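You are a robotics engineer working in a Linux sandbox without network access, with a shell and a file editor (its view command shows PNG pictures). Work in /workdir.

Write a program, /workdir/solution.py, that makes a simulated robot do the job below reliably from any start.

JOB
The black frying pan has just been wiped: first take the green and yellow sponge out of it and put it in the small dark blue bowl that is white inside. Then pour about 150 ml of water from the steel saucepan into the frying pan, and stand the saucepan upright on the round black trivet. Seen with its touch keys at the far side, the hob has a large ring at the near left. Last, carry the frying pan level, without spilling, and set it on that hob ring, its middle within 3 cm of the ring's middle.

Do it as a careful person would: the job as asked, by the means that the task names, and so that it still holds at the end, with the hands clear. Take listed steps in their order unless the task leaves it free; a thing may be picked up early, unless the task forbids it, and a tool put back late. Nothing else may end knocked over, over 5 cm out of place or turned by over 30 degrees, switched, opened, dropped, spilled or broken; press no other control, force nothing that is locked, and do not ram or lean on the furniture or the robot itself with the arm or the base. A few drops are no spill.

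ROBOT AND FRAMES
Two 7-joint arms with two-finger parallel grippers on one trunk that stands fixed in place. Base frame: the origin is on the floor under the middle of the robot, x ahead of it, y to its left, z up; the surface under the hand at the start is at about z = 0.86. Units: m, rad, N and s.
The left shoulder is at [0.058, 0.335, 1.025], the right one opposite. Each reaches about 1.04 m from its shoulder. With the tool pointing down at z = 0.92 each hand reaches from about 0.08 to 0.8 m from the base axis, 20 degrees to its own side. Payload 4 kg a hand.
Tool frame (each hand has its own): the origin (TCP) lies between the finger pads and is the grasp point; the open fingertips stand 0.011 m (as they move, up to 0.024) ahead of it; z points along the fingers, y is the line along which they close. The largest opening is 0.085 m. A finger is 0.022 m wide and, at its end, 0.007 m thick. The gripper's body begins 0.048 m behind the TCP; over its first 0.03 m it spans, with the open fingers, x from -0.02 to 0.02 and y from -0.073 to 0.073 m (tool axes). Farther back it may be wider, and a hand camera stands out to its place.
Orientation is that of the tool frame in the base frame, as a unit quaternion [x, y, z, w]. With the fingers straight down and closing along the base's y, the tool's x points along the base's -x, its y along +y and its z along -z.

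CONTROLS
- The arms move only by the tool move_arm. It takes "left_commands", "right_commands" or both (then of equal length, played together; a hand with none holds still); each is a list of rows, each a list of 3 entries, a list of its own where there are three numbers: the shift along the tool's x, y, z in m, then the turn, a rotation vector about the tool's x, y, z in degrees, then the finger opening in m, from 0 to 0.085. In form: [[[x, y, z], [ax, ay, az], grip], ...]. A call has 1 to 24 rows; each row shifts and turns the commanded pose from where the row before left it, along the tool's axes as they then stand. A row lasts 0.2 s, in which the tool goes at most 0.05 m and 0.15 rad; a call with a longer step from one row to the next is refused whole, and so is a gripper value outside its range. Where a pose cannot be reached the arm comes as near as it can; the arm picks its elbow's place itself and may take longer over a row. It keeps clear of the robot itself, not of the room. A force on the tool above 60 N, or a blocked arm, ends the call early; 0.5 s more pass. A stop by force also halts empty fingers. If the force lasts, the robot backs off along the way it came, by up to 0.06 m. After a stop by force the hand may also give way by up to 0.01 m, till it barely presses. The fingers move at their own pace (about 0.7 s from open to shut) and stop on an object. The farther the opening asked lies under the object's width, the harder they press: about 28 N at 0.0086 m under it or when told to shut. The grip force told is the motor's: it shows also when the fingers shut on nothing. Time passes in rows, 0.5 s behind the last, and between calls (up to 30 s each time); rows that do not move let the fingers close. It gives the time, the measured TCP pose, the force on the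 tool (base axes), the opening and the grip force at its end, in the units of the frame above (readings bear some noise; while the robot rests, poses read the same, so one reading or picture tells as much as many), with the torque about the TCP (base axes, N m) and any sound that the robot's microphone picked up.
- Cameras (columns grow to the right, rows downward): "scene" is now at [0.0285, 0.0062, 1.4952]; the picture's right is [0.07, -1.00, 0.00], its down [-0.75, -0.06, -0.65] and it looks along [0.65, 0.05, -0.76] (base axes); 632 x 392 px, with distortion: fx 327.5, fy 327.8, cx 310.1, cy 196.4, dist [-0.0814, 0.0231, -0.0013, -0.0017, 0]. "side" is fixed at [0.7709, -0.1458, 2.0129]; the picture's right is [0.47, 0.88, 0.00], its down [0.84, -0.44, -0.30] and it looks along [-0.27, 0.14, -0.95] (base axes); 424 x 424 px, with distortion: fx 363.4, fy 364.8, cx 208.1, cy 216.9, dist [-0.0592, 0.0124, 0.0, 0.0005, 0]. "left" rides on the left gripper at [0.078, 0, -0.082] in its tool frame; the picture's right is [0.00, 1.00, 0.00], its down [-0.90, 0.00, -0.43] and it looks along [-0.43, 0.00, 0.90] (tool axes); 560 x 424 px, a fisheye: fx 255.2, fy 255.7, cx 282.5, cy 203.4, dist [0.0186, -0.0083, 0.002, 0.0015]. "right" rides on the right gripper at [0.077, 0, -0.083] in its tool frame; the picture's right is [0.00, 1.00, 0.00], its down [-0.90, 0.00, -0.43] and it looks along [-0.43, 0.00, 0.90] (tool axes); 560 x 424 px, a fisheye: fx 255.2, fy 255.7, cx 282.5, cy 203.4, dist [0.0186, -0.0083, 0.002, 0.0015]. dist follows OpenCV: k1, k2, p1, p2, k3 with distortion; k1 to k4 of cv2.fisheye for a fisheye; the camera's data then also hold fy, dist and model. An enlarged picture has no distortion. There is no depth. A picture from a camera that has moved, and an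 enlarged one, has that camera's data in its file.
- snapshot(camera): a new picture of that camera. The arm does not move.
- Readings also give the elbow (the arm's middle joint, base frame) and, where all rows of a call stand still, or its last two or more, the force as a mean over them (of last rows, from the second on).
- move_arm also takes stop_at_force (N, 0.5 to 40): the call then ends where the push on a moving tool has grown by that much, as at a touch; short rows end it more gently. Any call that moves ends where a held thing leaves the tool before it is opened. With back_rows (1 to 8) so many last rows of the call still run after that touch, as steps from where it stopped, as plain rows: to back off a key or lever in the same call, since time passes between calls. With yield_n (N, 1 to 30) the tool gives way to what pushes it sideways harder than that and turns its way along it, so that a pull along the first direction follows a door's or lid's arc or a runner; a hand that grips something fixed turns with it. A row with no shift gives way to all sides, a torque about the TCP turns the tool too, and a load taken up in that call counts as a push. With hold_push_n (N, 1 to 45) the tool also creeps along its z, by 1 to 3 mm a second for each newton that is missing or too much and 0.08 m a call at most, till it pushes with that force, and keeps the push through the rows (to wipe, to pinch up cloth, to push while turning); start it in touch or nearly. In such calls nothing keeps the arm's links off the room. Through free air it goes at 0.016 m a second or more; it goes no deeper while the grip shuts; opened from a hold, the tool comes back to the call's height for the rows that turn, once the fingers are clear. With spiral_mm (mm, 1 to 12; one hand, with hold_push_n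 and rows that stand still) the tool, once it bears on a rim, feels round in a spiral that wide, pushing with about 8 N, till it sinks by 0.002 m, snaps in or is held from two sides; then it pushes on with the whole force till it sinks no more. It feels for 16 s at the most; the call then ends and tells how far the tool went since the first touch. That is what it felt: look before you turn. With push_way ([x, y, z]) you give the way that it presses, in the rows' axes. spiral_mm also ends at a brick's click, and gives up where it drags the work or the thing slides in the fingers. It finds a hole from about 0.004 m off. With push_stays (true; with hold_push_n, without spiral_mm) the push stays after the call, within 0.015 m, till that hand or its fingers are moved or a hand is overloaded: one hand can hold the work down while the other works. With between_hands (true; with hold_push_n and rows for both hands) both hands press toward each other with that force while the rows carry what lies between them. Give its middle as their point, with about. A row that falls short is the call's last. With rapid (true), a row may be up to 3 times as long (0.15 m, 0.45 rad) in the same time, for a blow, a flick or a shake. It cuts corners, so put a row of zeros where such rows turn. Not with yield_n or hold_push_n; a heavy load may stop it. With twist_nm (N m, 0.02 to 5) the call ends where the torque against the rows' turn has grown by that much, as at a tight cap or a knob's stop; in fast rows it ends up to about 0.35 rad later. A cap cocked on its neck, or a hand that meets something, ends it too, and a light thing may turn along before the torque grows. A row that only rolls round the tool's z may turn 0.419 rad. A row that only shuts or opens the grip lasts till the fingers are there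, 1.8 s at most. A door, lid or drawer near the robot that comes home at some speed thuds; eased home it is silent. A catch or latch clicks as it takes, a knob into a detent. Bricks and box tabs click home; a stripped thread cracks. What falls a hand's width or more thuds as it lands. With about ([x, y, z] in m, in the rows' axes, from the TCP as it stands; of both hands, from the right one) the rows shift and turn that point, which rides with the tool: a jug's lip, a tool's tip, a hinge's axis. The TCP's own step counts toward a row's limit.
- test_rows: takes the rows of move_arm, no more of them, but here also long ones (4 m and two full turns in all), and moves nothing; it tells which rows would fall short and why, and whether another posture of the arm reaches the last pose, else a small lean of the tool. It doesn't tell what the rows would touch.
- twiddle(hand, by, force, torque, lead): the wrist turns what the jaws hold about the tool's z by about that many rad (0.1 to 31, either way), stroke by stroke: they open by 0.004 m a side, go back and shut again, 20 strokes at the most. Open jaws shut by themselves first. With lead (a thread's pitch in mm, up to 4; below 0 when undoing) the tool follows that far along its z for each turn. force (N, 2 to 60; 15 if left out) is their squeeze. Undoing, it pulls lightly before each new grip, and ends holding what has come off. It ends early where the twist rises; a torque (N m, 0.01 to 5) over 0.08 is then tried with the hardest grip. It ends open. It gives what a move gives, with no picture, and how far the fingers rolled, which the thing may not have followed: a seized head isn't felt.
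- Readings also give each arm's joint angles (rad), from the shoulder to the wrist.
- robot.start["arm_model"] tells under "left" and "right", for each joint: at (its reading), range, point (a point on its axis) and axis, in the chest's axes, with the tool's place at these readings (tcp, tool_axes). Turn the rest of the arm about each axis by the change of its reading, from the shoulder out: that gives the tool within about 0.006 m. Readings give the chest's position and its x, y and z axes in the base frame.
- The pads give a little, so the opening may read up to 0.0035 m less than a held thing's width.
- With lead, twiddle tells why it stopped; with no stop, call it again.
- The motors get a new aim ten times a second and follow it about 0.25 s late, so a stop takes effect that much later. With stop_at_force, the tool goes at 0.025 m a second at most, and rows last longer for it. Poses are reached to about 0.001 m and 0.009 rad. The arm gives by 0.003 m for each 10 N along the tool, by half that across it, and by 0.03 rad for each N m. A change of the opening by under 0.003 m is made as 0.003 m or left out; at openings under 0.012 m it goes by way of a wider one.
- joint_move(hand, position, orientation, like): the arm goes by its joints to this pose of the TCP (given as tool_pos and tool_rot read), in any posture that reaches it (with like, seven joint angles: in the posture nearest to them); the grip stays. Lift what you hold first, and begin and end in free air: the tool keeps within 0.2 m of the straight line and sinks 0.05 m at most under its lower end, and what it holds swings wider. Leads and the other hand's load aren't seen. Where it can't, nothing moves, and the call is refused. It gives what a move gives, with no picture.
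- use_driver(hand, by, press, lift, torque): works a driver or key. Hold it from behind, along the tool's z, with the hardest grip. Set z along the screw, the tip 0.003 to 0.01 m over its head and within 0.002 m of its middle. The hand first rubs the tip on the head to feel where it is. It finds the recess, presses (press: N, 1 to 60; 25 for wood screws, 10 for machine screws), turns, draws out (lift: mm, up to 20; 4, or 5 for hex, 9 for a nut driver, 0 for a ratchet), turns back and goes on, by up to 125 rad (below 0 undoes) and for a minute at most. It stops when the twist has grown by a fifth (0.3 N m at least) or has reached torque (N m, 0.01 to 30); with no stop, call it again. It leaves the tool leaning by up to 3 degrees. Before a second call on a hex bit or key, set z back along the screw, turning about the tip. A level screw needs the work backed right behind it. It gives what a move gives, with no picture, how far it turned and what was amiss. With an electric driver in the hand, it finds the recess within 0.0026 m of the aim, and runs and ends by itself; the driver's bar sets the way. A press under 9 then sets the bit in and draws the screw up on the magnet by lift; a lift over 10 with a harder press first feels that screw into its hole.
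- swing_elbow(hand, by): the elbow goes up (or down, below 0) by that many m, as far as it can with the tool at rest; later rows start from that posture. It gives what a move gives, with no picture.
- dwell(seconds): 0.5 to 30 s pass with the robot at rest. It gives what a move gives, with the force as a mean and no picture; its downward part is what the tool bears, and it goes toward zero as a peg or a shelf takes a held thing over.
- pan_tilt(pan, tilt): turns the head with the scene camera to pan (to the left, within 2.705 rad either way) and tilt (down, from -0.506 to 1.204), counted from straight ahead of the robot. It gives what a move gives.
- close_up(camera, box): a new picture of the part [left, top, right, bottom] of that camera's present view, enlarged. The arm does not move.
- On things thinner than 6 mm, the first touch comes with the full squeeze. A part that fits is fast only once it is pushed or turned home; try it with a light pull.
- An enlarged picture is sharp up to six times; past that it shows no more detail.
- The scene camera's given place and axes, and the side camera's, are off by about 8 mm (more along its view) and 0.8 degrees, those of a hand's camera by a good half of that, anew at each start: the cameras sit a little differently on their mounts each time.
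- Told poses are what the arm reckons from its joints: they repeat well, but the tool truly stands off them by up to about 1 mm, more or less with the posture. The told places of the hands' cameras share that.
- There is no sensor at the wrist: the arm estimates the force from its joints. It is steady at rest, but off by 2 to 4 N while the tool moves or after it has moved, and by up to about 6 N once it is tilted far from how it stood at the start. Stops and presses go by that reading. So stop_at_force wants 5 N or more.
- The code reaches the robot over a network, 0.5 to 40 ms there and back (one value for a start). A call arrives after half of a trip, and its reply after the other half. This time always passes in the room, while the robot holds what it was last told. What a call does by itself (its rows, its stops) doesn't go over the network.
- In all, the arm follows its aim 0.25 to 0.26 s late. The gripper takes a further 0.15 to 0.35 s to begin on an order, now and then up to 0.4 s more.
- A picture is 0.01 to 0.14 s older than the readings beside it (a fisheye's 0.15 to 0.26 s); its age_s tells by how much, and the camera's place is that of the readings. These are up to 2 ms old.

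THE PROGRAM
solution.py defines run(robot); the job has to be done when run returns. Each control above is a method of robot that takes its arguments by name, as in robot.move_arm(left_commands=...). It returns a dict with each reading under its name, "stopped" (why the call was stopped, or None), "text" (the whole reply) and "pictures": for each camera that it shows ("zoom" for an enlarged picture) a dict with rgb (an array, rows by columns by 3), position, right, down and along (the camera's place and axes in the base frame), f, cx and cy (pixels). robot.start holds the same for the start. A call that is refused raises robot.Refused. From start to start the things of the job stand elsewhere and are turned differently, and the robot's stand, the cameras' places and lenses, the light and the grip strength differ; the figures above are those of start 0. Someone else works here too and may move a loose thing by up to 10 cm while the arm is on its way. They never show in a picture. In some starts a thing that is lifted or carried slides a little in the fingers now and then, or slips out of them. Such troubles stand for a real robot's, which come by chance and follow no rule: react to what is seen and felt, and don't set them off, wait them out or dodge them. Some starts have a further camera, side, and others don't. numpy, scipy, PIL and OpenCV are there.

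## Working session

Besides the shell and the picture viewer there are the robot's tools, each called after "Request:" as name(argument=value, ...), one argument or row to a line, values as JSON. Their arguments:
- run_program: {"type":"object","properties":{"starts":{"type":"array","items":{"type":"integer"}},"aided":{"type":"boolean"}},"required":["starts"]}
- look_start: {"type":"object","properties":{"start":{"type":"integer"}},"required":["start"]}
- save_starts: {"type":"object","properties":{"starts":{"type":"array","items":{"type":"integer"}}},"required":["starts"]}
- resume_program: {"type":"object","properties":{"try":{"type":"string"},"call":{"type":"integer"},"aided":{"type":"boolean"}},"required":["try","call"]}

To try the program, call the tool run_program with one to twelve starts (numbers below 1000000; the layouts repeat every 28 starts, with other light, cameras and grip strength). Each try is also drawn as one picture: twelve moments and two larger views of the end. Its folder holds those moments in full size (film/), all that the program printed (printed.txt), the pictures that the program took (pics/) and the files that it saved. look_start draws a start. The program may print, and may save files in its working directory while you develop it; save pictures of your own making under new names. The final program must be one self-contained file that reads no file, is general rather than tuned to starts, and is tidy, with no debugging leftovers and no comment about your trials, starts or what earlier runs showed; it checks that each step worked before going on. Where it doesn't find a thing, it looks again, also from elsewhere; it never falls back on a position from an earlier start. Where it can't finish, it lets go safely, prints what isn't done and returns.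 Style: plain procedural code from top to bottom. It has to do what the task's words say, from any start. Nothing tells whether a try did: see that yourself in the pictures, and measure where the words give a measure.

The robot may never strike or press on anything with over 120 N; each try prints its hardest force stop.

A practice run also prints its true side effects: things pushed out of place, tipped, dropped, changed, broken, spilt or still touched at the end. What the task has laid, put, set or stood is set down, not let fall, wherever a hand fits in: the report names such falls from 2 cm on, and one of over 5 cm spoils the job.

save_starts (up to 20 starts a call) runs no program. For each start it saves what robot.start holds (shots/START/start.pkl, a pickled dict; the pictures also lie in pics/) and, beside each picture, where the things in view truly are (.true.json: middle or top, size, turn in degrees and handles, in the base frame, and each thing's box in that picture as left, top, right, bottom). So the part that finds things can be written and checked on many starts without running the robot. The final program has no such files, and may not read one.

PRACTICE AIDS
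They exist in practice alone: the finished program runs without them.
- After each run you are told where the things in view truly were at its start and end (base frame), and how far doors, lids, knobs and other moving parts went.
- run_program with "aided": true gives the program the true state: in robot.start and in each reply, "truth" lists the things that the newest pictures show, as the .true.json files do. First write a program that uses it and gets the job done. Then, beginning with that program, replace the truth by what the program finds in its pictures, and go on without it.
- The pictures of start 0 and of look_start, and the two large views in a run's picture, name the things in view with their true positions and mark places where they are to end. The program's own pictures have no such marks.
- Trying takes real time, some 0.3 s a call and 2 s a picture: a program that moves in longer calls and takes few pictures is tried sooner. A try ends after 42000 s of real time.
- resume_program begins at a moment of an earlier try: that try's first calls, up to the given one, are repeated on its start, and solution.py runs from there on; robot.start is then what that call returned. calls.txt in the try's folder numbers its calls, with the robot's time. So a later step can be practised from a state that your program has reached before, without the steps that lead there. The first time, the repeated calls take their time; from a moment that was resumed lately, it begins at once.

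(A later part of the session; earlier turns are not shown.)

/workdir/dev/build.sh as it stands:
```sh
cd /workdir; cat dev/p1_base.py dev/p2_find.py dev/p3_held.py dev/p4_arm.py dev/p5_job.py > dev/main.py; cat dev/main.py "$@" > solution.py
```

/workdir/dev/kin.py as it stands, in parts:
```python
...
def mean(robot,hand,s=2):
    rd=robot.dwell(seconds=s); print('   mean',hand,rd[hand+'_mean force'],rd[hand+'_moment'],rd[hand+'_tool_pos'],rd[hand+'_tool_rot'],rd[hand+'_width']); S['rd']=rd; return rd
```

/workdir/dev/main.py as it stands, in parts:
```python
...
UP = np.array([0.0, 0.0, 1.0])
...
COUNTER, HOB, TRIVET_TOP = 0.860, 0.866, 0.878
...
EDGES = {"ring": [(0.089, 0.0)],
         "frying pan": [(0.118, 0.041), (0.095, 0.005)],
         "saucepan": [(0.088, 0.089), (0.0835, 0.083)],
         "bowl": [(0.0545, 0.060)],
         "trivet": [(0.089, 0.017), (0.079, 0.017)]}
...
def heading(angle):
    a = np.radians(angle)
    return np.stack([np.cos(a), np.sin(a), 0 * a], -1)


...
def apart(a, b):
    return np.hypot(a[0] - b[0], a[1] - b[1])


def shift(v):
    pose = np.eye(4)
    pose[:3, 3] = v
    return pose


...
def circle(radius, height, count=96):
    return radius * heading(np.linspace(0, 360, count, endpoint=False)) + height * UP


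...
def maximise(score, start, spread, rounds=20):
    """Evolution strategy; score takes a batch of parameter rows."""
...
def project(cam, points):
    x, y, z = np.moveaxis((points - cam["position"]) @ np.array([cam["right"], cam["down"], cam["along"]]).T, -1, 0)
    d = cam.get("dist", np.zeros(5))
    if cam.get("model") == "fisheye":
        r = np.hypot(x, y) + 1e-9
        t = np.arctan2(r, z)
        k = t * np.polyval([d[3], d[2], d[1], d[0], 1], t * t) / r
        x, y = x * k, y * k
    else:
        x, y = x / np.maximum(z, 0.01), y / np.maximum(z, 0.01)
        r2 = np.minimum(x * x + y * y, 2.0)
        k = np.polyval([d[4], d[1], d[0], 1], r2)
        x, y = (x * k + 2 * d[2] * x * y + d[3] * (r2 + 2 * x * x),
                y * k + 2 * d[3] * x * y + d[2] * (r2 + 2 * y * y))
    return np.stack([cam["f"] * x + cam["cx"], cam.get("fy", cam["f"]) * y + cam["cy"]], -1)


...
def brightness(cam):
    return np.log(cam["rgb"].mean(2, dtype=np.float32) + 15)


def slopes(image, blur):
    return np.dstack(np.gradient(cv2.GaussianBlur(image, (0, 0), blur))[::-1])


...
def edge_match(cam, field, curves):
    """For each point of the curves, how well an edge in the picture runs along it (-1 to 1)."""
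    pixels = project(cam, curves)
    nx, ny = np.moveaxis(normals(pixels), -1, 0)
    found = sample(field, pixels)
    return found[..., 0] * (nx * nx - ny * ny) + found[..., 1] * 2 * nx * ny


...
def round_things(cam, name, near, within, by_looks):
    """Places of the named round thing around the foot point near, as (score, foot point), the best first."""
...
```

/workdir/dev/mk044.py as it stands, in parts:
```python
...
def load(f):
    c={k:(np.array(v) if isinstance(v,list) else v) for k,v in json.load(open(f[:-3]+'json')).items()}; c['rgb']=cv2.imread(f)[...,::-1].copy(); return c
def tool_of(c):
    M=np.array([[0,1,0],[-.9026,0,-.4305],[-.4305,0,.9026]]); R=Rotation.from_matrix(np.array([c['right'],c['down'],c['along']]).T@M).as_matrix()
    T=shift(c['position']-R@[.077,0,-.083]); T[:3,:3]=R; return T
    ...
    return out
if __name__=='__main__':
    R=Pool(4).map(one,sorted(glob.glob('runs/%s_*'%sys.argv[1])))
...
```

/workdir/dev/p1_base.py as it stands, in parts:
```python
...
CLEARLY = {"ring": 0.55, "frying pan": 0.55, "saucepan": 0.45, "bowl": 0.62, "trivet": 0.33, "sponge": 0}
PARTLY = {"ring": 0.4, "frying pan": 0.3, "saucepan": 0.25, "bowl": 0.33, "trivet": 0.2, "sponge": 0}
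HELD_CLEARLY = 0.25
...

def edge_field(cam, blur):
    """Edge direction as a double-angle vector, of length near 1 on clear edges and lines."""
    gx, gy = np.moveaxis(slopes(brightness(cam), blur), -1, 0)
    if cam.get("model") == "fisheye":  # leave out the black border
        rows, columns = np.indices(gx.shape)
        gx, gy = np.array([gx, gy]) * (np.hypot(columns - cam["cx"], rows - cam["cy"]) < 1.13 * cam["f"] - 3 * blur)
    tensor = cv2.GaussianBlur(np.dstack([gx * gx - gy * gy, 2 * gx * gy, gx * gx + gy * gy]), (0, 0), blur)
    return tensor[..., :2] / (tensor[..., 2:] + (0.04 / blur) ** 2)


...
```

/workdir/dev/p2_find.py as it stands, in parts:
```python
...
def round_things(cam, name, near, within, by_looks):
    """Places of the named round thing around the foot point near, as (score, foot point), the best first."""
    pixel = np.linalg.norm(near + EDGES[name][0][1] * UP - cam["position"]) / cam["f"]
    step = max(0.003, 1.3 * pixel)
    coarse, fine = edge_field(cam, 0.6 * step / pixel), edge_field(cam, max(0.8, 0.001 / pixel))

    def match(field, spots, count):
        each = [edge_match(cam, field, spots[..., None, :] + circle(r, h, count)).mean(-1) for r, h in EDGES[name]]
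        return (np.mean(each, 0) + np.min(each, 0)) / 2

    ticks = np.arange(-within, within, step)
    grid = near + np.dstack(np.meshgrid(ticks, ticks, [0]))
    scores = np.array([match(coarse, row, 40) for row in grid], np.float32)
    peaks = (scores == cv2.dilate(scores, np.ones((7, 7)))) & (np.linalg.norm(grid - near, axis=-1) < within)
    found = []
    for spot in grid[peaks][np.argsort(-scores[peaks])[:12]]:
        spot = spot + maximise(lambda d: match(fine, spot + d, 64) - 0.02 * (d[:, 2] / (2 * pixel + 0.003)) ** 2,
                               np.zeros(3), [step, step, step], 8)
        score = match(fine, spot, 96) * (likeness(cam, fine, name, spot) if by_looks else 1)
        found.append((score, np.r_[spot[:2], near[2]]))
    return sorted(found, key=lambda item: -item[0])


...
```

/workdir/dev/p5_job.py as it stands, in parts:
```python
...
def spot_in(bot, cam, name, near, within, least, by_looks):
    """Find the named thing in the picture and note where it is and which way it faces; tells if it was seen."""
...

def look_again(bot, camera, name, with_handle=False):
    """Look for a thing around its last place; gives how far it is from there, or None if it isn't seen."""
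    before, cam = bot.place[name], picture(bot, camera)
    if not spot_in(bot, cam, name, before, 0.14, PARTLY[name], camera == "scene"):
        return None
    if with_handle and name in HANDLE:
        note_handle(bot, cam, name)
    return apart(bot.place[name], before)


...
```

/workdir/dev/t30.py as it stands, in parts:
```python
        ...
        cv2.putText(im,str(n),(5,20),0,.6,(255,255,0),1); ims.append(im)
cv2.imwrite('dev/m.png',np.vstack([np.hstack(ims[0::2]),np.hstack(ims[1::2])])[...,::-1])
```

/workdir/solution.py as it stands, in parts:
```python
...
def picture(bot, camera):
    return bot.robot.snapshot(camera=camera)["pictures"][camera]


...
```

```bash
cd /workdir && cat > dev/mkpot.py <<'E'
import sys; sys.path.insert(0,'dev')
from mk044 import *
def truth(start):
    out={}
    for f in glob.glob('shots/%d/pics/*.true.json'%(start%28)):
        for t in json.load(open(f))['things']:
            if t['name']=='saucepan': out['saucepan']=(np.r_[t['centre'][:2],COUNTER]-.083*heading(t['yaw']),t['yaw'])
            if t['name']=='frying pan': out['frying pan']=(np.r_[t['centre'][:2],HOB]-.0745*heading(t['yaw']),t['yaw'])
    return out
if __name__=='__main__':
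    D=[]
    for d in sorted(glob.glob('runs/0*')):
        run,start=int(d[5:8]),int(d.split('start')[1])
        if run<18 or run in (47,48,49): continue
        tr=truth(start)
        for name,hand in (('saucepan','right'),('frying pan','left')):
            p,yaw=tr[name]; prev=None
            for f in sorted(glob.glob(d+'/pics/*%s.png'%hand)):
                c={k:(np.array(v) if isinstance(v,list) else v) for k,v in json.load(open(f[:-3]+'json')).items()}; T=tool_of(c)
                g=T@shift([0,0,.05 if name=='saucepan' else .045])
                r,h=(0.0845,.068) if name=='saucepan' else (.112,.033)
                if abs(apart(T[:3,3],p)-r)<.015 and abs(T[2,3]-p[2]-h)<.01: break
                if abs(apart(g[:3,3],p)-r)<.02 and abs(g[2,3]-p[2]-h)<.006 and prev:
                    D+=[dict(f=prev,name=name,p=p,yaw=yaw,kind='hover'),dict(f=f,name=name,p=p,yaw=yaw,kind='close')]
                prev=f
    pickle.dump(D,open('dev/potset.pkl','wb'))
    from collections import Counter
    print(Counter((e['name'],e['kind']) for e in D), len({e['f'].split('start')[1].split('/')[0] for e in D}))
E
python3 dev/mkpot.py
cat > dev/t31.py <<'E'
import sys,importlib,time; sys.path.insert(0,'dev')
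from mk044 import *
M=importlib.import_module(sys.argv[1])
D=[e for e in pickle.load(open('dev/potset.pkl','rb')) if e['name'][0] in sys.argv[2]]
def one(e):
    c=load(e['f']); rng=np.random.default_rng(len(e['f'])+int(e['f'].split('/')[-1][:3]))
    near=e['p']+np.r_[rng.normal(0,.006,2),0]
    F=M.round_things(c,e['name'],near,0.14,False)
    err=[apart(p,e['p']) for s,p in F]
    good=max([s for (s,p),x in zip(F,err) if x<.009],default=0); bad=max([s for (s,p),x in zip(F,err) if x>.013],default=0)
    return err[0],good,bad
if __name__=='__main__':
    t=time.time(); R=np.array(Pool(2).map(one,D)); print('%.0f s'%(time.time()-t))
    for name in sorted({e['name'] for e in D}):
      for kind in ('hover','close'):
        k=np.array([e['kind']==kind and e['name']==name for e in D]); r=R[k]
        print(name,kind,len(r),'err mm p50/p95/max',np.round(1000*np.percentile(r[:,0],[50,95,100]),1),'n>9mm',(r[:,0]>.009).sum(),'good min/p5/p50',np.round(np.percentile(r[:,1],[0,5,50]),2),'margin min/p5/p50',np.round(np.percentile(r[:,1]-r[:,2],[0,5,50]),2),'bad max',r[:,2].max().round(2))
    for i in np.argsort(R[:,1]-R[:,2])[:int(sys.argv[3])]: print('  ',D[i]['f'][5:].replace('pics/',''),D[i]['kind'],'%.0f mm good %.2f bad %.2f'%(1000*R[i,0],R[i,1],R[i,2]))
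E
OMP_NUM_THREADS=1 python3 dev/t31.py main sf 40
```

```text
Counter({('saucepan', 'hover'): 156, ('saucepan', 'close'): 156, ('frying pan', 'hover'): 123, ('frying pan', 'close'): 123}) 89
98 s
frying pan hover 123 err mm p50/p95/max [ 5.5 17.4 66.8] n>9mm 29 good min/p5/p50 [0.   0.   0.64] margin min/p5/p50 [-0.7  -0.45  0.43] bad max 0.7
frying pan close 123 err mm p50/p95/max [ 5.3 18.2 81.3] n>9mm 34 good min/p5/p50 [0.   0.   0.55] margin min/p5/p50 [-0.61 -0.49  0.33] bad max 0.61
saucepan hover 156 err mm p50/p95/max [  5.   12.6 182. ] n>9mm 10 good min/p5/p50 [0.   0.33 0.55] margin min/p5/p50 [-0.34 -0.02  0.29] bad max 0.47
saucepan close 156 err mm p50/p95/max [  5.   28.5 123.6] n>9mm 15 good min/p5/p50 [0.   0.   0.51] margin min/p5/p50 [-0.46 -0.28  0.26] bad max 0.46
   024_start128/050_left.png hover 14 mm good 0.00 bad 0.70
   024_start127/052_left.png hover 17 mm good 0.00 bad 0.65
   024_start130/061_left.png hover 18 mm good 0.00 bad 0.65
   024_start130/088_left.png hover 50 mm good 0.00 bad 0.63
   024_start128/052_left.png close 15 mm good 0.00 bad 0.61
   024_start132/054_left.png close 13 mm good 0.00 bad 0.61
   024_start134/084_left.png hover 20 mm good 0.00 bad 0.60
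   024_start130/063_left.png close 19 mm good 0.00 bad 0.59
   024_start130/090_left.png close 51 mm good 0.00 bad 0.59
   022_start111/046_left.png hover 13 mm good 0.00 bad 0.58
   024_start127/054_left.png close 17 mm good 0.00 bad 0.56
   024_start134/087_left.png close 20 mm good 0.00 bad 0.51
   020_start64/037_left.png close 16 mm good 0.00 bad 0.49
   020_start56/037_left.png close 16 mm good 0.00 bad 0.49
   021_start56/048_left.png close 17 mm good 0.00 bad 0.48
   027_start149/045_left.png hover 17 mm good 0.00 bad 0.46
   050_start182/152_right.png close 31 mm good 0.00 bad 0.46
   050_start182/162_right.png close 30 mm good 0.00 bad 0.45
   020_start89/038_left.png close 13 mm good 0.00 bad 0.45
   021_start56/069_left.png close 9 mm good 0.00 bad 0.45
   050_start182/081_right.png close 31 mm good 0.00 bad 0.45
   050_start182/092_right.png close 28 mm good 0.00 bad 0.44
   050_start182/157_right.png close 31 mm good 0.00 bad 0.44
   027_start144/047_left.png close 18 mm good 0.00 bad 0.44
   050_start180/053_left.png close 12 mm good 0.00 bad 0.43
   050_start182/086_right.png close 29 mm good 0.00 bad 0.42
   050_start182/146_right.png close 29 mm good 0.00 bad 0.36
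   021_start105/081_left.png close 65 mm good 0.00 bad 0.35
   031_start148/085_right.png hover 15 mm good 0.00 bad 0.34
   050_start182/078_right.png hover 127 mm good 0.00 bad 0.32
   050_start182/183_right.png hover 14 mm good 0.00 bad 0.31
   021_start100/059_left.png hover 67 mm good 0.00 bad 0.30
   021_start105/058_left.png hover 34 mm good 0.00 bad 0.30
   050_start182/116_right.png close 27 mm good 0.00 bad 0.29
   050_start182/114_right.png hover 19 mm good 0.00 bad 0.29
   019_start89/041_left.png close 12 mm good 0.00 bad 0.29
   031_start140/048_left.png close 11 mm good 0.00 bad 0.27
   050_start182/185_right.png close 10 mm good 0.00 bad 0.27
   020_start89/046_right.png close 9 mm good 0.00 bad 0.27
   020_start65/044_right.png close 12 mm good 0.00 bad 0.27
```

```bash
cd /workdir && cat > dev/t32.py <<'E'
import sys,time; sys.path.insert(0,'dev')
from mk044 import *
import main as M
D=[e for e in pickle.load(open('dev/potset.pkl','rb')) if e['name']=='saucepan' and int(e['f'][5:8])>=23]
def field_of(cam,blur,o):
    chans=[brightness(cam)]
    if o.get('col'): chans.append(o['col']*(np.log(cam["rgb"].astype(np.float32) + 8) @ np.float32([-1, 0.5, 0.5])))
    T=0
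    rows, columns = np.indices(chans[0].shape)
    m=(np.hypot(columns - cam["cx"], rows - cam["cy"]) < 1.13 * cam["f"] - 3 * blur)
    for ch in chans:
        gx,gy=np.moveaxis(slopes(ch,blur),-1,0)*m
        T=T+np.dstack([gx * gx - gy * gy, 2 * gx * gy, gx * gx + gy * gy])
    T=cv2.GaussianBlur(T,(0,0),blur)
    return T[...,:2]/(T[...,2:]+(o.get('thr',.04)/blur)**2)
def rt(cam,name,near,within,o):
    pixel = np.linalg.norm(near + EDGES[name][0][1] * UP - cam["position"]) / cam["f"]
    step = max(0.003, 1.3 * pixel)
    coarse, fine = field_of(cam, 0.6 * step / pixel,o), field_of(cam, max(o.get('minblur',.8), 0.001 / pixel),o)
    E=o.get('E',EDGES[name])
    def match(field, spots, count):
        each = [edge_match(cam, field, spots[..., None, :] + circle(r, h, count)).mean(-1) for r, h in E]
        return (np.mean(each, 0) + np.min(each, 0)) / 2 if o.get('min',1) else np.mean(each,0)
    ticks = np.arange(-within, within, step)
    grid = near + np.dstack(np.meshgrid(ticks, ticks, [0]))
    scores = np.array([match(coarse, row, 40) for row in grid], np.float32)
    peaks = (scores == cv2.dilate(scores, np.ones((7, 7)))) & (np.linalg.norm(grid - near, axis=-1) < within)
    found = []
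    for spot in grid[peaks][np.argsort(-scores[peaks])[:12]]:
        spot = spot + maximise(lambda d: match(fine, spot + d, 64) - 0.02 * (d[:, 2] / (2 * pixel + 0.003)) ** 2, np.zeros(3), [step, step, step], 8)
        found.append((match(fine, spot, 96), np.r_[spot[:2], near[2]]))
    return sorted(found, key=lambda item: -item[0])
def one(a):
    e,o=a
    c=load(e['f']); rng=np.random.default_rng(len(e['f'])+int(e['f'].split('/')[-1][:3]))
    if o.get('soft'): c['rgb']=cv2.GaussianBlur(c['rgb'],(0,0),o['soft'])
    F=rt(c,e['name'],e['p']+np.r_[rng.normal(0,.006,2),0],0.14,o)
    err=[apart(p,e['p']) for s,p in F]
    return err[0],max([s for (s,p),x in zip(F,err) if x<.010],default=0),max([s for (s,p),x in zip(F,err) if x>.013],default=0)
if __name__=='__main__':
  P=Pool(2)
  for o in eval(sys.argv[1]):
    t=time.time(); R=np.array(P.map(one,[(e,o) for e in D])); print(o,'%.0f s'%(time.time()-t))
    for kind in ('hover','close'):
        r=R[np.array([e['kind']==kind for e in D])]
        print('  ',kind,len(r),'err',np.round(1000*np.percentile(r[:,0],[50,95,100]),1),'n>10mm',(r[:,0]>.010).sum(),'good',np.round(np.percentile(r[:,1],[0,5,50]),2),'margin',np.round(np.percentile(r[:,1]-r[:,2],[0,5,20,50]),2),'bad max',r[:,2].max().round(2))
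    print('     ',' ; '.join('%s %.0fmm %.2f/%.2f'%(D[i]['f'][5:-10].replace('/pics/',':').replace('start',''),1000*R[i,0],R[i,1],R[i,2]) for i in np.argsort(R[:,1]-R[:,2])[:int(sys.argv[2])]))
E
OMP_NUM_THREADS=1 python3 dev/t32.py "[{},{'thr':.02},{'thr':.01},{'E':[(.088,.089),(.0835,.083),(.0835,.004)]},{'thr':.02,'E':[(.088,.089),(.0835,.083),(.0835,.004)]},{'thr':.02,'min':0,'E':[(.088,.089),(.0835,.083),(.0835,.004)]}]" 8
```

```text
{} 36 s
   hover 106 err [  5.1  12.8 182. ] n>10mm 6 good [0.   0.34 0.53] margin [-0.34  0.    0.16  0.29] bad max 0.47
   close 106 err [ 5.1 28.7 31. ] n>10mm 9 good [0.   0.   0.51] margin [-0.46 -0.39  0.17  0.24] bad max 0.46
      050_182:152 31mm 0.00/0.46 ; 050_182:162 30mm 0.00/0.45 ; 050_182:081 31mm 0.00/0.45 ; 050_182:092 28mm 0.00/0.44 ; 050_182:157 31mm 0.00/0.44 ; 050_182:086 29mm 0.00/0.42 ; 031_148:085 15mm 0.00/0.34 ; 050_182:078 127mm 0.00/0.32
{'thr': 0.02} 38 s
   hover 106 err [  4.7   7.8 179.6] n>10mm 1 good [0.42 0.51 0.67] margin [-0.1   0.14  0.29  0.37] bad max 0.59
   close 106 err [ 4.9  8.  39.1] n>10mm 4 good [0.   0.4  0.61] margin [-0.51  0.05  0.22  0.31] bad max 0.51
      050_182:152 30mm 0.00/0.51 ; 050_182:092 20mm 0.00/0.43 ; 050_182:086 21mm 0.00/0.41 ; 046_167:071 39mm 0.00/0.33 ; 035_149:083 180mm 0.49/0.59 ; 050_182:078 9mm 0.42/0.41 ; 050_182:162 5mm 0.56/0.51 ; 050_182:116 7mm 0.36/0.31
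{'thr': 0.01} 38 s
   hover 106 err [4.7 8.  9.7] n>10mm 0 good [0.57 0.62 0.73] margin [0.1  0.22 0.3  0.39] bad max 0.65
   close 106 err [ 5.   8.4 29.6] n>10mm 3 good [0.   0.54 0.66] margin [-0.31  0.07  0.27  0.31] bad max 0.54
      024_134:109 11mm 0.00/0.31 ; 050_182:152 30mm 0.52/0.53 ; 050_182:162 29mm 0.54/0.54 ; 050_182:092 3mm 0.54/0.53 ; 044_157:077 2mm 0.45/0.41 ; 050_182:185 2mm 0.50/0.43 ; 050_182:157 5mm 0.61/0.53 ; 050_182:116 7mm 0.43/0.33
{'E': [(0.088, 0.089), (0.0835, 0.083), (0.0835, 0.004)]} 51 s
   hover 106 err [ 4.6  9.6 16.2] n>10mm 6 good [0.   0.07 0.42] margin [-0.34 -0.06  0.18  0.28] bad max 0.34
   close 106 err [  7.1  28.  166.3] n>10mm 46 good [0.   0.   0.28] margin [-0.37 -0.36 -0.3   0.03] bad max 0.37
      050_182:162 20mm 0.00/0.37 ; 046_173:065 14mm 0.00/0.37 ; 050_182:092 19mm 0.00/0.37 ; 050_182:081 21mm 0.00/0.37 ; 050_182:157 20mm 0.00/0.37 ; 050_182:152 19mm 0.00/0.36 ; 050_182:086 20mm 0.00/0.35 ; 046_166:070 17mm 0.00/0.35
{'thr': 0.02, 'E': [(0.088, 0.089), (0.0835, 0.083), (0.0835, 0.004)]} 54 s
   hover 106 err [ 4.8  8.9 15.2] n>10mm 4 good [0.   0.45 0.56] margin [-0.43  0.18  0.29  0.37] bad max 0.43
   close 106 err [ 6.6 28.7 35.6] n>10mm 36 good [0.   0.   0.37] margin [-0.46 -0.44 -0.34  0.1 ] bad max 0.46
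      050_182:162 19mm 0.00/0.46 ; 050_182:152 21mm 0.00/0.46 ; 050_182:081 21mm 0.00/0.45 ; 050_182:157 20mm 0.00/0.45 ; 050_182:086 20mm 0.00/0.45 ; 050_182:075 26mm 0.00/0.44 ; 046_173:065 13mm 0.00/0.44 ; 044_160:075 15mm 0.00/0.43
{'thr': 0.02, 'min': 0, 'E': [(0.088, 0.089), (0.0835, 0.083), (0.0835, 0.004)]} 51 s
   hover 106 err [4.3 7.7 8.4] n>10mm 0 good [0.5  0.53 0.6 ] margin [0.16 0.23 0.31 0.38] bad max 0.41
   close 106 err [ 4.8 20.3 27. ] n>10mm 7 good [0.   0.   0.52] margin [-0.48 -0.44  0.14  0.23] bad max 0.48
      050_182:162 26mm 0.00/0.48 ; 050_182:092 27mm 0.00/0.47 ; 050_182:081 22mm 0.00/0.47 ; 050_182:157 20mm 0.00/0.46 ; 050_182:152 21mm 0.00/0.46 ; 050_182:086 20mm 0.00/0.45 ; 050_182:146 21mm 0.00/0.39 ; 050_181:071 5mm 0.35/0.32
```

```bash
cd /workdir && python3 - <<'E'
s=open('dev/t32.py').read()
s=s.replace("    for ch in chans:\n","""    if o.get('wedge'):
        u,v=(columns-cam['cx'])/cam['f'],(rows-cam['cy'])/cam['f']
        m&=~((v>.15)&(abs(u)>o['wedge'])&(abs(u)<.15+1.2*v))
    if o.get('dark'):
        b=cv2.GaussianBlur(chans[0],(0,0),1.5); dark=(b<np.median(b)-o['dark'])&(rows>cam['cy']+.13*cam['f'])
        m&=cv2.dilate(dark.astype(np.uint8),np.ones((11,11)))==0
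    for ch in chans:
""")
open('dev/t32.py','w').write(s)
E
OMP_NUM_THREADS=1 python3 dev/t32.py "[{'thr':.005},{'thr':.01,'wedge':.1},{'thr':.005,'wedge':.1},{'thr':.01,'wedge':.001},{'thr':.01,'dark':.4},{'thr':.01,'col':2},{'thr':.01,'wedge':.1,'soft':1.2},{'thr':.005,'wedge':.1,'soft':1.2},{'thr':.01,'soft':1.2},{'soft':1.2}]" 6
```

```text
{'thr': 0.005} 37 s
   hover 106 err [ 5.   8.6 10.3] n>10mm 2 good [0.   0.64 0.75] margin [-0.31  0.21  0.3   0.37] bad max 0.68
   close 106 err [ 4.9  8.8 10.8] n>10mm 1 good [0.   0.56 0.67] margin [-0.33  0.03  0.27  0.31] bad max 0.55
      024_134:109 11mm 0.00/0.33 ; 033_141:009 10mm 0.00/0.31 ; 034_141:085 10mm 0.00/0.30 ; 050_182:081 3mm 0.54/0.53 ; 050_182:162 2mm 0.56/0.55 ; 050_182:152 3mm 0.56/0.54
{'thr': 0.01, 'wedge': 0.1} 37 s
   hover 106 err [4.9 8.2 9.9] n>10mm 0 good [0.5  0.57 0.66] margin [0.11 0.24 0.3  0.38] bad max 0.53
   close 106 err [4.7 8.2 9.3] n>10mm 0 good [0.54 0.57 0.64] margin [0.17 0.25 0.34 0.38] bad max 0.41
      035_149:083 5mm 0.64/0.53 ; 046_168:073 5mm 0.63/0.48 ; 050_182:162 2mm 0.57/0.40 ; 045_159:090 6mm 0.69/0.50 ; 050_182:185 2mm 0.55/0.35 ; 050_182:090 4mm 0.61/0.39
{'thr': 0.005, 'wedge': 0.1} 38 s
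   hover 106 err [ 5.   8.4 10.3] n>10mm 2 good [0.   0.59 0.68] margin [-0.26  0.19  0.28  0.36] bad max 0.55
   close 106 err [4.8 8.5 9.6] n>10mm 0 good [0.57 0.6  0.65] margin [0.2  0.26 0.33 0.36] bad max 0.41
      034_141:085 10mm 0.00/0.26 ; 033_141:009 10mm 0.00/0.25 ; 035_149:083 5mm 0.65/0.55 ; 027_148:055 5mm 0.66/0.49 ; 046_168:073 5mm 0.65/0.48 ; 045_159:090 6mm 0.71/0.52
{'thr': 0.01, 'wedge': 0.001} 38 s
   hover 106 err [ 5.   9.2 11.1] n>10mm 3 good [0.   0.49 0.63] margin [-0.39  0.13  0.26  0.33] bad max 0.53
   close 106 err [ 5.   8.7 10. ] n>10mm 1 good [0.   0.49 0.54] margin [-0.21  0.14  0.23  0.29] bad max 0.41
      050_182:090 11mm 0.00/0.39 ; 034_141:085 10mm 0.00/0.21 ; 031_141:087 10mm 0.00/0.21 ; 033_141:009 10mm 0.00/0.21 ; 035_149:083 5mm 0.63/0.53 ; 050_182:152 3mm 0.52/0.41
{'thr': 0.01, 'dark': 0.4} 39 s
   hover 106 err [4.6 8.4 9.5] n>10mm 0 good [0.53 0.61 0.72] margin [0.09 0.23 0.33 0.44] bad max 0.51
   close 106 err [4.3 8.7 9. ] n>10mm 0 good [0.53 0.56 0.61] margin [0.16 0.25 0.32 0.37] bad max 0.45
      035_149:083 1mm 0.60/0.51 ; 050_182:155 5mm 0.53/0.39 ; 045_153:091 4mm 0.61/0.45 ; 050_182:081 3mm 0.59/0.41 ; 050_182:185 4mm 0.59/0.40 ; 044_158:072 6mm 0.56/0.35
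{'thr': 0.01, 'col': 2} 39 s
   hover 106 err [4.7 8.  9.6] n>10mm 0 good [0.58 0.63 0.73] margin [0.14 0.23 0.33 0.4 ] bad max 0.62
   close 106 err [ 4.9  8.2 29.2] n>10mm 2 good [0.   0.55 0.67] margin [-0.31  0.1   0.28  0.32] bad max 0.54
      024_134:109 11mm 0.00/0.31 ; 050_182:152 29mm 0.52/0.53 ; 050_182:162 2mm 0.55/0.54 ; 050_182:092 3mm 0.55/0.53 ; 044_157:077 2mm 0.46/0.40 ; 050_182:157 5mm 0.62/0.53
{'thr': 0.01, 'wedge': 0.1, 'soft': 1.2} 38 s
   hover 106 err [ 4.9  8.1 10.1] n>10mm 1 good [0.   0.54 0.65] margin [-0.19  0.2   0.28  0.35] bad max 0.55
   close 106 err [4.7 8.3 9.5] n>10mm 0 good [0.52 0.56 0.63] margin [0.16 0.24 0.34 0.37] bad max 0.41
      033_141:009 10mm 0.00/0.19 ; 035_149:083 5mm 0.63/0.55 ; 050_182:162 2mm 0.56/0.40 ; 050_182:152 2mm 0.57/0.41 ; 046_168:073 5mm 0.63/0.47 ; 050_182:157 2mm 0.58/0.40
{'thr': 0.005, 'wedge': 0.1, 'soft': 1.2} 38 s
   hover 106 err [ 5.1  8.  11. ] n>10mm 2 good [0.   0.57 0.68] margin [-0.26  0.17  0.25  0.35] bad max 0.56
   close 106 err [4.7 8.7 9.7] n>10mm 0 good [0.56 0.59 0.64] margin [0.18 0.27 0.32 0.36] bad max 0.46
      034_141:085 10mm 0.00/0.26 ; 033_141:009 11mm 0.00/0.25 ; 035_149:083 5mm 0.65/0.56 ; 034_151:129 4mm 0.64/0.49 ; 046_164:074 1mm 0.67/0.51 ; 046_168:073 5mm 0.66/0.49
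{'thr': 0.01, 'soft': 1.2} 39 s
   hover 106 err [4.8 8.  9.7] n>10mm 0 good [0.53 0.59 0.71] margin [0.1  0.2  0.29 0.35] bad max 0.65
   close 106 err [ 5.1 10.6 30. ] n>10mm 6 good [0.   0.51 0.65] margin [-0.3   0.    0.25  0.3 ] bad max 0.54
      024_134:109 11mm 0.00/0.30 ; 050_182:092 29mm 0.50/0.54 ; 050_182:081 30mm 0.51/0.54 ; 050_182:086 29mm 0.51/0.53 ; 050_182:152 30mm 0.53/0.54 ; 050_182:162 29mm 0.54/0.54
{'soft': 1.2} 39 s
   hover 106 err [  5.5  15.  176.6] n>10mm 9 good [0.   0.   0.48] margin [-0.32 -0.28  0.12  0.23] bad max 0.43
   close 106 err [ 5.3 30.7 32.6] n>10mm 10 good [0.   0.   0.48] margin [-0.46 -0.43  0.14  0.21] bad max 0.46
      050_182:092 30mm 0.00/0.46 ; 050_182:162 31mm 0.00/0.46 ; 050_182:152 31mm 0.00/0.46 ; 050_182:081 32mm 0.00/0.46 ; 050_182:157 31mm 0.00/0.45 ; 050_182:086 31mm 0.00/0.44
```

```bash
cd /workdir && cat > dev/mkall.py <<'E'
import sys; sys.path.insert(0,'dev')
from mkpot import *
def truth2(start):
    out={k:v[0] for k,v in truth(start).items()}
    for f in glob.glob('shots/%d/pics/*.true.json'%(start%28)):
        for t in json.load(open(f))['things']:
            p=t.get('centre',t.get('top'))
            if t['name']=='trivet': out['trivet']=np.r_[p[:2],COUNTER]
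            if t['name'].startswith('navy'): out['bowl']=np.r_[p[:2],COUNTER]
            if t['name']=='hob back right ring': out['ring']=np.r_[p[:2],HOB]
    return out
D=[e for e in pickle.load(open('dev/potset.pkl','rb')) if e['name']=='frying pan' and int(e['f'][5:8])>=31]
for d in sorted(glob.glob('runs/0*')):
    run,start=int(d[5:8]),int(d.split('start')[1])
    if run not in (34,35,44,45,46,50): continue
    tr=truth2(start); prev={}
    for f in sorted(glob.glob(d+'/pics/*t.png')):
        c={k:(np.array(v) if isinstance(v,list) else v) for k,v in json.load(open(f[:-3]+'json')).items()}; T=tool_of(c); n=int(f.split('/')[-1][:3])
        hand=f.split('_')[-1][:-4]
        if n==0: continue
        for name in ('trivet','ring'):
            if T[2,2]<-.998 and T[0,0]<-.998 and apart(T[:3,3],tr[name])<.04 and abs(T[2,3]-1.06)<.005: D.append(dict(f=f,name=name,p=tr[name],kind='down'))
        if 'bowl' in tr and n<36 and run in (44,46,50):
            if abs(T[2,3]-1.04)<.004 and apart(T[:3,3],tr['bowl'])<.25: D.append(dict(f=f,name='bowl',p=tr['bowl'],kind='standoff'))
            if abs(T[2,3]-1.013)<.004 and apart(T[:3,3],tr['bowl'])<.03: D.append(dict(f=f,name='bowl',p=tr['bowl'],kind='above'))
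        if run in (44,46,50) and hand=='right' and n>100 and abs(T[2,3]-1.06)<.005 and apart(T[:3,3],tr['trivet'])<.13 and apart(prev[hand][:3,3],tr['trivet'])<.1 and prev[hand][2,3]<1: D.append(dict(f=f,name='saucepan',p=np.r_[tr['trivet'][:2],TRIVET_TOP],kind='end'))
        prev[hand]=T
    if run in (44,46,50): D.append(dict(f=f,name='frying pan',p=tr['ring'],kind='end'))
pickle.dump(D,open('dev/allset.pkl','wb'))
from collections import Counter
print(Counter((e['name'],e['kind']) for e in D))
E
python3 dev/mkall.py
cat > dev/t33.py <<'E'
import sys; sys.path.insert(0,'dev')
from t32 import *
D=pickle.load(open('dev/allset.pkl','rb'))
def one(a):
    e,o=a
    c=load(e['f']); rng=np.random.default_rng(len(e['f'])+int(e['f'].split('/')[-1][:3]))
    if o.get('soft'): c['rgb']=cv2.GaussianBlur(c['rgb'],(0,0),o['soft'])
    F=rt(c,e['name'],e['p']+np.r_[rng.normal(0,.006,2),0],0.14,o)
    err=[apart(p,e['p']) for s,p in F]; lim=.022 if e['kind']=='end' else .015
    return err[0],max([s for (s,p),x in zip(F,err) if x<lim],default=0),max([s for (s,p),x in zip(F,err) if x>lim],default=0)
if __name__=='__main__':
  P=Pool(2)
  for o in eval(sys.argv[1]):
    R=np.array(P.map(one,[(e,o) for e in D])); print(o)
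    for key in sorted({(e['name'],e['kind']) for e in D}):
        r=R[np.array([(e['name'],e['kind'])==key for e in D])]
        print('   %-20s'%' '.join(key),len(r),'err',np.round(1000*np.percentile(r[:,0],[50,95,100]),1),'good',np.round(np.percentile(r[:,1],[0,5,50]),2),'margin',np.round(np.percentile(r[:,1]-r[:,2],[0,5,50]),2),'bad max',r[:,2].max().round(2))
E
OMP_NUM_THREADS=1 python3 dev/t33.py "[{},{'wedge':.1},{'thr':.02,'wedge':.1},{'thr':.01,'wedge':.1},{'soft':1.2}]"
```

```text
Counter({('frying pan', 'hover'): 59, ('frying pan', 'close'): 59, ('bowl', 'standoff'): 37, ('bowl', 'above'): 37, ('saucepan', 'end'): 36, ('frying pan', 'end'): 36})
{}
   bowl above           37 err [16.5 63.  90.4] good [0.   0.   0.32] margin [-0.51 -0.49 -0.03] bad max 0.51
   bowl standoff        37 err [ 5.4  7.9 10. ] good [0.44 0.51 0.74] margin [0.18 0.27 0.45] bad max 0.36
   frying pan close     59 err [ 5.  10.7 11.9] good [0.47 0.48 0.57] margin [0.05 0.23 0.35] bad max 0.44
   frying pan end       36 err [12.5 26.3 28.5] good [0.   0.24 0.62] margin [-0.64 -0.39  0.45] bad max 0.65
   frying pan hover     59 err [ 5.5 10.2 11.4] good [0.56 0.6  0.65] margin [0.35 0.38 0.44] bad max 0.24
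   saucepan end         36 err [ 5.4 15.8 19.7] good [0.32 0.38 0.53] margin [0.12 0.21 0.36] bad max 0.27
{'wedge': 0.1}
   bowl above           37 err [ 85.5 118.1 126.4] good [0. 0. 0.] margin [-0.28 -0.27 -0.2 ] bad max 0.33
   bowl standoff        37 err [ 5.4  7.9 10. ] good [0.44 0.51 0.74] margin [0.18 0.28 0.46] bad max 0.36
   frying pan close     59 err [ 5.4 10.6 11.6] good [0.46 0.53 0.58] margin [0.1  0.29 0.39] bad max 0.47
   frying pan end       36 err [12.5 26.3 28.5] good [0.   0.24 0.62] margin [-0.64 -0.39  0.45] bad max 0.65
   frying pan hover     59 err [ 5.5 10.3 11.4] good [0.55 0.59 0.65] margin [0.12 0.36 0.44] bad max 0.52
   saucepan end         36 err [ 5.2 13.3 15.7] good [0.38 0.44 0.53] margin [0.21 0.27 0.36] bad max 0.25
{'thr': 0.02, 'wedge': 0.1}
   bowl above           37 err [ 82.8 119.  131.7] good [0. 0. 0.] margin [-0.31 -0.3  -0.23] bad max 0.35
   bowl standoff        37 err [5.1 8.  9.3] good [0.62 0.63 0.86] margin [0.29 0.37 0.53] bad max 0.41
   frying pan close     59 err [ 4.8 10.2 17.2] good [0.   0.61 0.67] margin [-0.54  0.3   0.42] bad max 0.55
   frying pan end       36 err [11.9 22.7 25.7] good [0.   0.22 0.77] margin [-0.78 -0.55  0.58] bad max 0.78
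   frying pan hover     59 err [ 5.2 10.1 10.9] good [0.74 0.75 0.79] margin [0.11 0.45 0.51] bad max 0.66
   saucepan end         36 err [ 4.8 13.4 15.7] good [0.55 0.57 0.64] margin [0.34 0.35 0.4 ] bad max 0.27
{'thr': 0.01, 'wedge': 0.1}
   bowl above           37 err [ 85.8 118.4 137.1] good [0. 0. 0.] margin [-0.35 -0.34 -0.28] bad max 0.43
   bowl standoff        37 err [5.2 7.9 9.2] good [0.71 0.74 0.92] margin [0.37 0.41 0.53] bad max 0.48
   frying pan close     59 err [ 4.7  9.8 13.5] good [0.57 0.64 0.72] margin [0.09 0.15 0.42] bad max 0.59
   frying pan end       36 err [11.8 22.4 25.3] good [0.   0.6  0.85] margin [-0.87 -0.02  0.61] bad max 0.87
   frying pan hover     59 err [ 5.1 10.1 10.8] good [0.81 0.82 0.86] margin [0.23 0.39 0.54] bad max 0.66
   saucepan end         36 err [ 4.9 12.1 15.6] good [0.62 0.64 0.67] margin [0.32 0.35 0.4 ] bad max 0.33
{'soft': 1.2}
   bowl above           37 err [16.7 47.1 63.3] good [0.  0.  0.3] margin [-0.52 -0.5  -0.04] bad max 0.52
   bowl standoff        37 err [ 5.5  8.1 10.7] good [0.38 0.46 0.65] margin [0.13 0.21 0.39] bad max 0.36
   frying pan close     59 err [ 5.1 10.5 13.7] good [0.41 0.43 0.52] margin [0.1  0.23 0.32] bad max 0.43
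   frying pan end       36 err [12.5 27.4 28.3] good [0.   0.17 0.57] margin [-0.58 -0.36  0.41] bad max 0.59
   frying pan hover     59 err [ 5.7 10.2 11.3] good [0.49 0.51 0.55] margin [0.28 0.3  0.35] bad max 0.24
   saucepan end         36 err [ 5.7 15.  20.3] good [0.29 0.33 0.48] margin [0.12 0.17 0.32] bad max 0.28
```

```bash
cd /workdir && sed -i 's/T\[0,0\]<-.998/T[0,0]>.998/' dev/mkall.py && python3 dev/mkall.py && sed -i "s/^D=pickle.load(open('dev\/allset.pkl','rb'))/D=[e for e in pickle.load(open('dev\/allset.pkl','rb')) if e['kind'] in sys.argv[2]]/" dev/t33.py && OMP_NUM_THREADS=1 python3 dev/t33.py "[{},{'soft':1.2},{'thr':.02,'wedge':.1},{'thr':.01,'wedge':.1},{'thr':.01,'wedge':.1,'soft':1.2}]" down
```

```text
Counter({('frying pan', 'hover'): 59, ('frying pan', 'close'): 59, ('trivet', 'down'): 56, ('ring', 'down'): 53, ('bowl', 'standoff'): 37, ('bowl', 'above'): 37, ('saucepan', 'end'): 36, ('frying pan', 'end'): 36})
{}
   ring down            53 err [ 4.7 10.2 12.3] good [0.92 0.93 0.97] margin [0.43 0.7  0.74] bad max 0.54
   trivet down          56 err [ 5.1 15.4 16.2] good [0.   0.   0.46] margin [-0.43 -0.35  0.23] bad max 0.43
{'soft': 1.2}
   ring down            53 err [ 5.1 10.5 12. ] good [0.9  0.91 0.94] margin [0.67 0.69 0.72] bad max 0.25
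   trivet down          56 err [ 5.7 39.1 51. ] good [0.   0.   0.37] margin [-0.38 -0.34  0.15] bad max 0.38
{'thr': 0.02, 'wedge': 0.1}
   ring down            53 err [ 4.7 10.2 12.3] good [0.93 0.94 0.98] margin [0.69 0.72 0.76] bad max 0.27
   trivet down          56 err [ 4.4 10.5 16.8] good [0.   0.45 0.57] margin [-0.52  0.08  0.31] bad max 0.52
{'thr': 0.01, 'wedge': 0.1}
   ring down            53 err [ 4.8 10.2 12.4] good [0.93 0.95 0.99] margin [0.64 0.69 0.74] bad max 0.35
   trivet down          56 err [ 4.6 11.  17.1] good [0.   0.47 0.63] margin [-0.57  0.1   0.32] bad max 0.57
{'thr': 0.01, 'wedge': 0.1, 'soft': 1.2}
   ring down            53 err [ 5.3 10.8 11.9] good [0.93 0.95 0.99] margin [0.65 0.68 0.73] bad max 0.3
   trivet down          56 err [ 5.9 11.3 16.2] good [0.   0.47 0.6 ] margin [-0.56  0.07  0.28] bad max 0.56
```

```bash
cd /workdir && python3 - <<'E'
def sub(p,*pairs):
    s=open(p).read()
    for a,b in pairs:
        assert s.count(a)==1,a
        s=s.replace(a,b)
    open(p,'w').write(s)
sub('dev/p1_base.py',
('''def edge_field(cam, blur):
    """Edge direction as a double-angle vector, of length near 1 on clear edges and lines."""
''','''def edge_field(cam, blur, faint=False):
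    """Edge direction as a double-angle vector, of length near 1 on clear edges and lines.

    With faint, weak edges count too, and those of the hand's own fingers do not.
    """
'''),
('''        gx, gy = np.array([gx, gy]) * (np.hypot(columns - cam["cx"], rows - cam["cy"]) < 1.13 * cam["f"] - 3 * blur)
''','''        aside, below = abs(columns - cam["cx"]) / cam["f"], (rows - cam["cy"]) / cam["f"]
        fingers = faint & (below > 0.15) & (aside > 0.1) & (aside < 0.15 + 1.2 * below)
        gx, gy = np.array([gx, gy]) * (np.hypot(aside, below) < 1.13 - 3 * blur / cam["f"]) * ~fingers
'''),
('(0.04 / blur) ** 2)','((0.01 if faint else 0.04) / blur) ** 2)'),
('"saucepan": 0.25, "bowl": 0.33, "trivet": 0.2,','"saucepan": 0.35, "bowl": 0.33, "trivet": 0.3,'))
sub('dev/p2_find.py',
('''    coarse, fine = edge_field(cam, 0.6 * step / pixel), edge_field(cam, max(0.8, 0.001 / pixel))
''','''    faint = name in ("saucepan", "trivet") and not by_looks  # from above, their rims can be as grey as the counter
    coarse, fine = edge_field(cam, 0.6 * step / pixel, faint), edge_field(cam, max(0.8, 0.001 / pixel), faint)
'''))
sub('dev/p5_job.py',
('''def look_again(bot, camera, name, with_handle=False):''','''def look_again(bot, hand, name, with_handle=False):'''),
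('''    before, cam = bot.place[name], picture(bot, camera)
    if not spot_in(bot, cam, name, before, 0.14, PARTLY[name], camera == "scene"):''','''    before, cam = bot.place[name], picture(bot, hand)
    if not spot_in(bot, cam, name, before, 0.14, PARTLY[name], False):'''))
E
sh dev/build.sh; diff dev/old/solution_050.py solution.py; awk 'length>123' solution.py | wc -l
sed -i "s/if e\['name'\]\[0\] in sys.argv\[2\]\]/if e['name'][0] in sys.argv[2] and int(e['f'][5:8])>=18]/" dev/t31.py; OMP_NUM_THREADS=1 python3 dev/t31.py main s 8
```

```text
36c36
< PARTLY = {"ring": 0.4, "frying pan": 0.3, "saucepan": 0.25, "bowl": 0.33, "trivet": 0.2, "sponge": 0}
---
> PARTLY = {"ring": 0.4, "frying pan": 0.3, "saucepan": 0.35, "bowl": 0.33, "trivet": 0.3, "sponge": 0}
143,144c143,147
< def edge_field(cam, blur):
<     """Edge direction as a double-angle vector, of length near 1 on clear edges and lines."""
---
> def edge_field(cam, blur, faint=False):
>     """Edge direction as a double-angle vector, of length near 1 on clear edges and lines.
> 
>     With faint, weak edges count too, and those of the hand's own fingers do not.
>     """
148c151,153
<         gx, gy = np.array([gx, gy]) * (np.hypot(columns - cam["cx"], rows - cam["cy"]) < 1.13 * cam["f"] - 3 * blur)
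---
>         aside, below = abs(columns - cam["cx"]) / cam["f"], (rows - cam["cy"]) / cam["f"]
>         fingers = faint & (below > 0.15) & (aside > 0.1) & (aside < 0.15 + 1.2 * below)
>         gx, gy = np.array([gx, gy]) * (np.hypot(aside, below) < 1.13 - 3 * blur / cam["f"]) * ~fingers
150c155
<     return tensor[..., :2] / (tensor[..., 2:] + (0.04 / blur) ** 2)
---
>     return tensor[..., :2] / (tensor[..., 2:] + ((0.01 if faint else 0.04) / blur) ** 2)
196c201,202
<     coarse, fine = edge_field(cam, 0.6 * step / pixel), edge_field(cam, max(0.8, 0.001 / pixel))
---
>     faint = name in ("saucepan", "trivet") and not by_looks  # from above, their rims can be as grey as the counter
>     coarse, fine = edge_field(cam, 0.6 * step / pixel, faint), edge_field(cam, max(0.8, 0.001 / pixel), faint)
611c617
< def look_again(bot, camera, name, with_handle=False):
---
> def look_again(bot, hand, name, with_handle=False):
613,614c619,620
<     before, cam = bot.place[name], picture(bot, camera)
<     if not spot_in(bot, cam, name, before, 0.14, PARTLY[name], camera == "scene"):
---
>     before, cam = bot.place[name], picture(bot, hand)
>     if not spot_in(bot, cam, name, before, 0.14, PARTLY[name], False):
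0
56 s
saucepan hover 156 err mm p50/p95/max [  4.8   9.3 125.9] n>9mm 9 good min/p5/p50 [0.   0.   0.66] margin min/p5/p50 [-0.62 -0.15  0.37] bad max 0.62
saucepan close 156 err mm p50/p95/max [  4.5   8.6 123.4] n>9mm 7 good min/p5/p50 [0.   0.54 0.64] margin min/p5/p50 [-0.41  0.19  0.38] bad max 0.44
   019_start65/039_right.png hover 14 mm good 0.00 bad 0.62
   020_start65/041_right.png hover 13 mm good 0.00 bad 0.59
   021_start103/180_right.png close 123 mm good 0.00 bad 0.41
   021_start100/063_right.png hover 10 mm good 0.00 bad 0.41
   021_start32/098_right.png hover 126 mm good 0.00 bad 0.33
   020_start65/044_right.png close 11 mm good 0.00 bad 0.24
   019_start65/042_right.png close 13 mm good 0.00 bad 0.23
   031_start141/087_right.png close 9 mm good 0.00 bad 0.21
```

```bash
cd /workdir && OMP_NUM_THREADS=1 timeout 560 python3 dev/mk044.py 050
```

```text
050_start174:0 27.4° z68 s0.58 398 | 27.5° z69 s0.58 399 | 37.9° z68 s0.55 402 | 37.9° z68 s0.57 402 | 28.3° z69 s0.67 278 | 28.3° z69 s0.67 278
050_start175:0 27.8° z69 s0.67 347 | 27.9° z68 s0.66 344 | 40.2° z67 s0.61 320 | 39.9° z70 s0.62 330 | 29.5° z67 s0.70 183 | 29.5° z67 s0.70 184
050_start176:0 29.2° z65 s0.59 421 | 28.4° z68 s0.60 430 | 36.9° z68 s0.59 436 | 36.9° z68 s0.59 436 | 28.3° z68 s0.69 321 | 28.3° z68 s0.69 321
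050_start177:0 28.0° z73 s0.63 340 | 28.6° z71 s0.68 375 | 40.4° z71 s0.57 348 | 40.4° z72 s0.57 349 | 28.7° z73 s0.73 210 | 28.7° z73 s0.73 210
050_start178:0 29.5° z64 s0.61 464 | 29.7° z64 s0.61 461 | 35.8° z62 s0.63 458 | 35.7° z62 s0.64 459 | 26.0° z69 s0.63 363 | 27.8° z64 s0.64 363 | 40.1° z65 s0.63 339 | 40.0° z65 s0.63 341 | 28.9° z64 s0.66 322 | 29.0° z63 s0.66 320
050_start179:0 28.2° z73 s0.58 397 | 27.9° z74 s0.59 392 | 37.7° z64 s0.47 466 | 37.9° z64 s0.47 471 | 28.2° z74 s0.67 287 | 28.2° z74 s0.68 288
050_start180:0 27.6° z77 s0.68 387 | 28.5° z75 s0.68 394 | 38.3° z76 s0.71 394 | 38.4° z76 s0.72 393 | 28.6° z75 s0.79 264 | 28.6° z75 s0.79 263
050_start181:0 28.3° z60 s0.53 369 | 27.6° z62 s0.60 393 | 40.0° z61 s0.45 370 | 40.1° z61 s0.47 373 | 28.3° z62 s0.64 233 | 28.3° z62 s0.63 233
050_start182:0 25.5° z63 s0.51 358 | 26.0° z62 s0.58 389 | 39.2° z63 s0.44 374 | 39.0° z62 s0.43 369 | 28.7° z63 s0.61 235 | 28.6° z63 s0.61 235
050_start184:0 28.4° z69 s0.55 420 | 27.9° z71 s0.58 427 | 36.7° z71 s0.55 434 | 36.7° z71 s0.55 436 | 28.9° z72 s0.67 302 | 28.8° z72 s0.66 302
050_start185:0 26.2° z72 s0.70 421 | 26.2° z72 s0.70 420 | 34.8° z72 s0.58 400 | 34.4° z73 s0.58 401 | 28.7° z71 s0.73 269 | 28.7° z71 s0.73 269
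050_start186:0 30.3° z66 s0.58 438 | 30.2° z66 s0.62 442 | 36.4° z67 s0.54 445 | 36.3° z67 s0.54 452 | 28.1° z69 s0.68 328 | 28.1° z69 s0.68 328
```

```bash
cd /workdir && cat > dev/t34.py <<'E'
import sys; sys.path.insert(0,'dev')
from mkpot import *
ims=[]
for f in ('021_start103/pics/180_right.png','021_start32/pics/098_right.png','019_start65/pics/039_right.png'):
    true=truth(int(f.split('start')[1].split('/')[0]))['saucepan'][0]
    c=load('runs/'+f); F=round_things(c,'saucepan',true,0.14,False); im=c['rgb'].copy()
    for p,col in ((true,(0,255,0)),(F[0][1],(255,0,0))):
        for q in project(c,p+circle(.088,.089,60)): cv2.circle(im,tuple(int(v) for v in q),1,col,-1)
    cv2.putText(im,f,(5,20),0,.5,(255,255,0),1); ims.append(im)
L=[f for f in sorted(glob.glob('runs/050_start184/pics/*left.png'))]; print([f[-12:-9] for f in L])
for f in L[-0:]:
    n=int(f[-12:-9])
    if 57<=n<=75 and len(ims)<6:
        im=load(f)['rgb']; cv2.putText(im,f[5:],(5,20),0,.5,(255,255,0),1); ims.append(im)
while len(ims)<6: ims.append(0*ims[0])
cv2.imwrite('dev/m.png',np.vstack([np.hstack(ims[:3]),np.hstack(ims[3:])])[...,::-1])
E
python3 dev/t34.py; ls runs/050_start184/pics | grep png | sed 's/.png//' | tr '\n' ' '; sed -n 40,75p runs/050_start184/calls.txt | awk '{printf "%s:%s ",$1,$4}'
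```

```text
['000', '011', '014', '022', '024', '027', '029', '043', '051', '053', '057', '061', '065', '099', '102', '105', '123', '184', '187', '191', '194', '197', '201', '209']
000_left 000_right 000_scene 000_side 006_scene 007_scene 009_scene 011_left 014_left 022_left 024_left 027_left 029_left 036_scene 038_scene 041_right 043_left 048_scene 051_left 053_left 057_left 061_left 065_left 069_right 071_right 075_right 078_right 082_right 097_scene 099_left 102_left 105_left 108_right 110_right 113_right 117_right 120_right 123_left 127_right 132_right 134_right 137_right 139_right 148_right 150_right 157_scene 160_right 163_right 167_right 170_right 171_scene 176_right 184_left 187_left 191_left 194_left 197_left 201_left 209_left 40:snapshot 41:move_arm 42:snapshot 43:move_arm 44:move_arm 45:snapshot 46:move_arm 47:dwell 48:snapshot 49:move_arm 50:dwell 51:snapshot 52:move_arm 53:joint_move 54:snapshot 55:move_arm 56:snapshot 57:move_arm 58:move_arm 59:snapshot 60:move_arm 61:dwell 62:snapshot 63:move_arm 64:dwell 65:snapshot 66:move_arm 67:move_arm 68:move_arm 69:move_arm 70:move_arm 71:move_arm 72:move_arm 73:move_arm 74:joint_move 75:joint_move 
```

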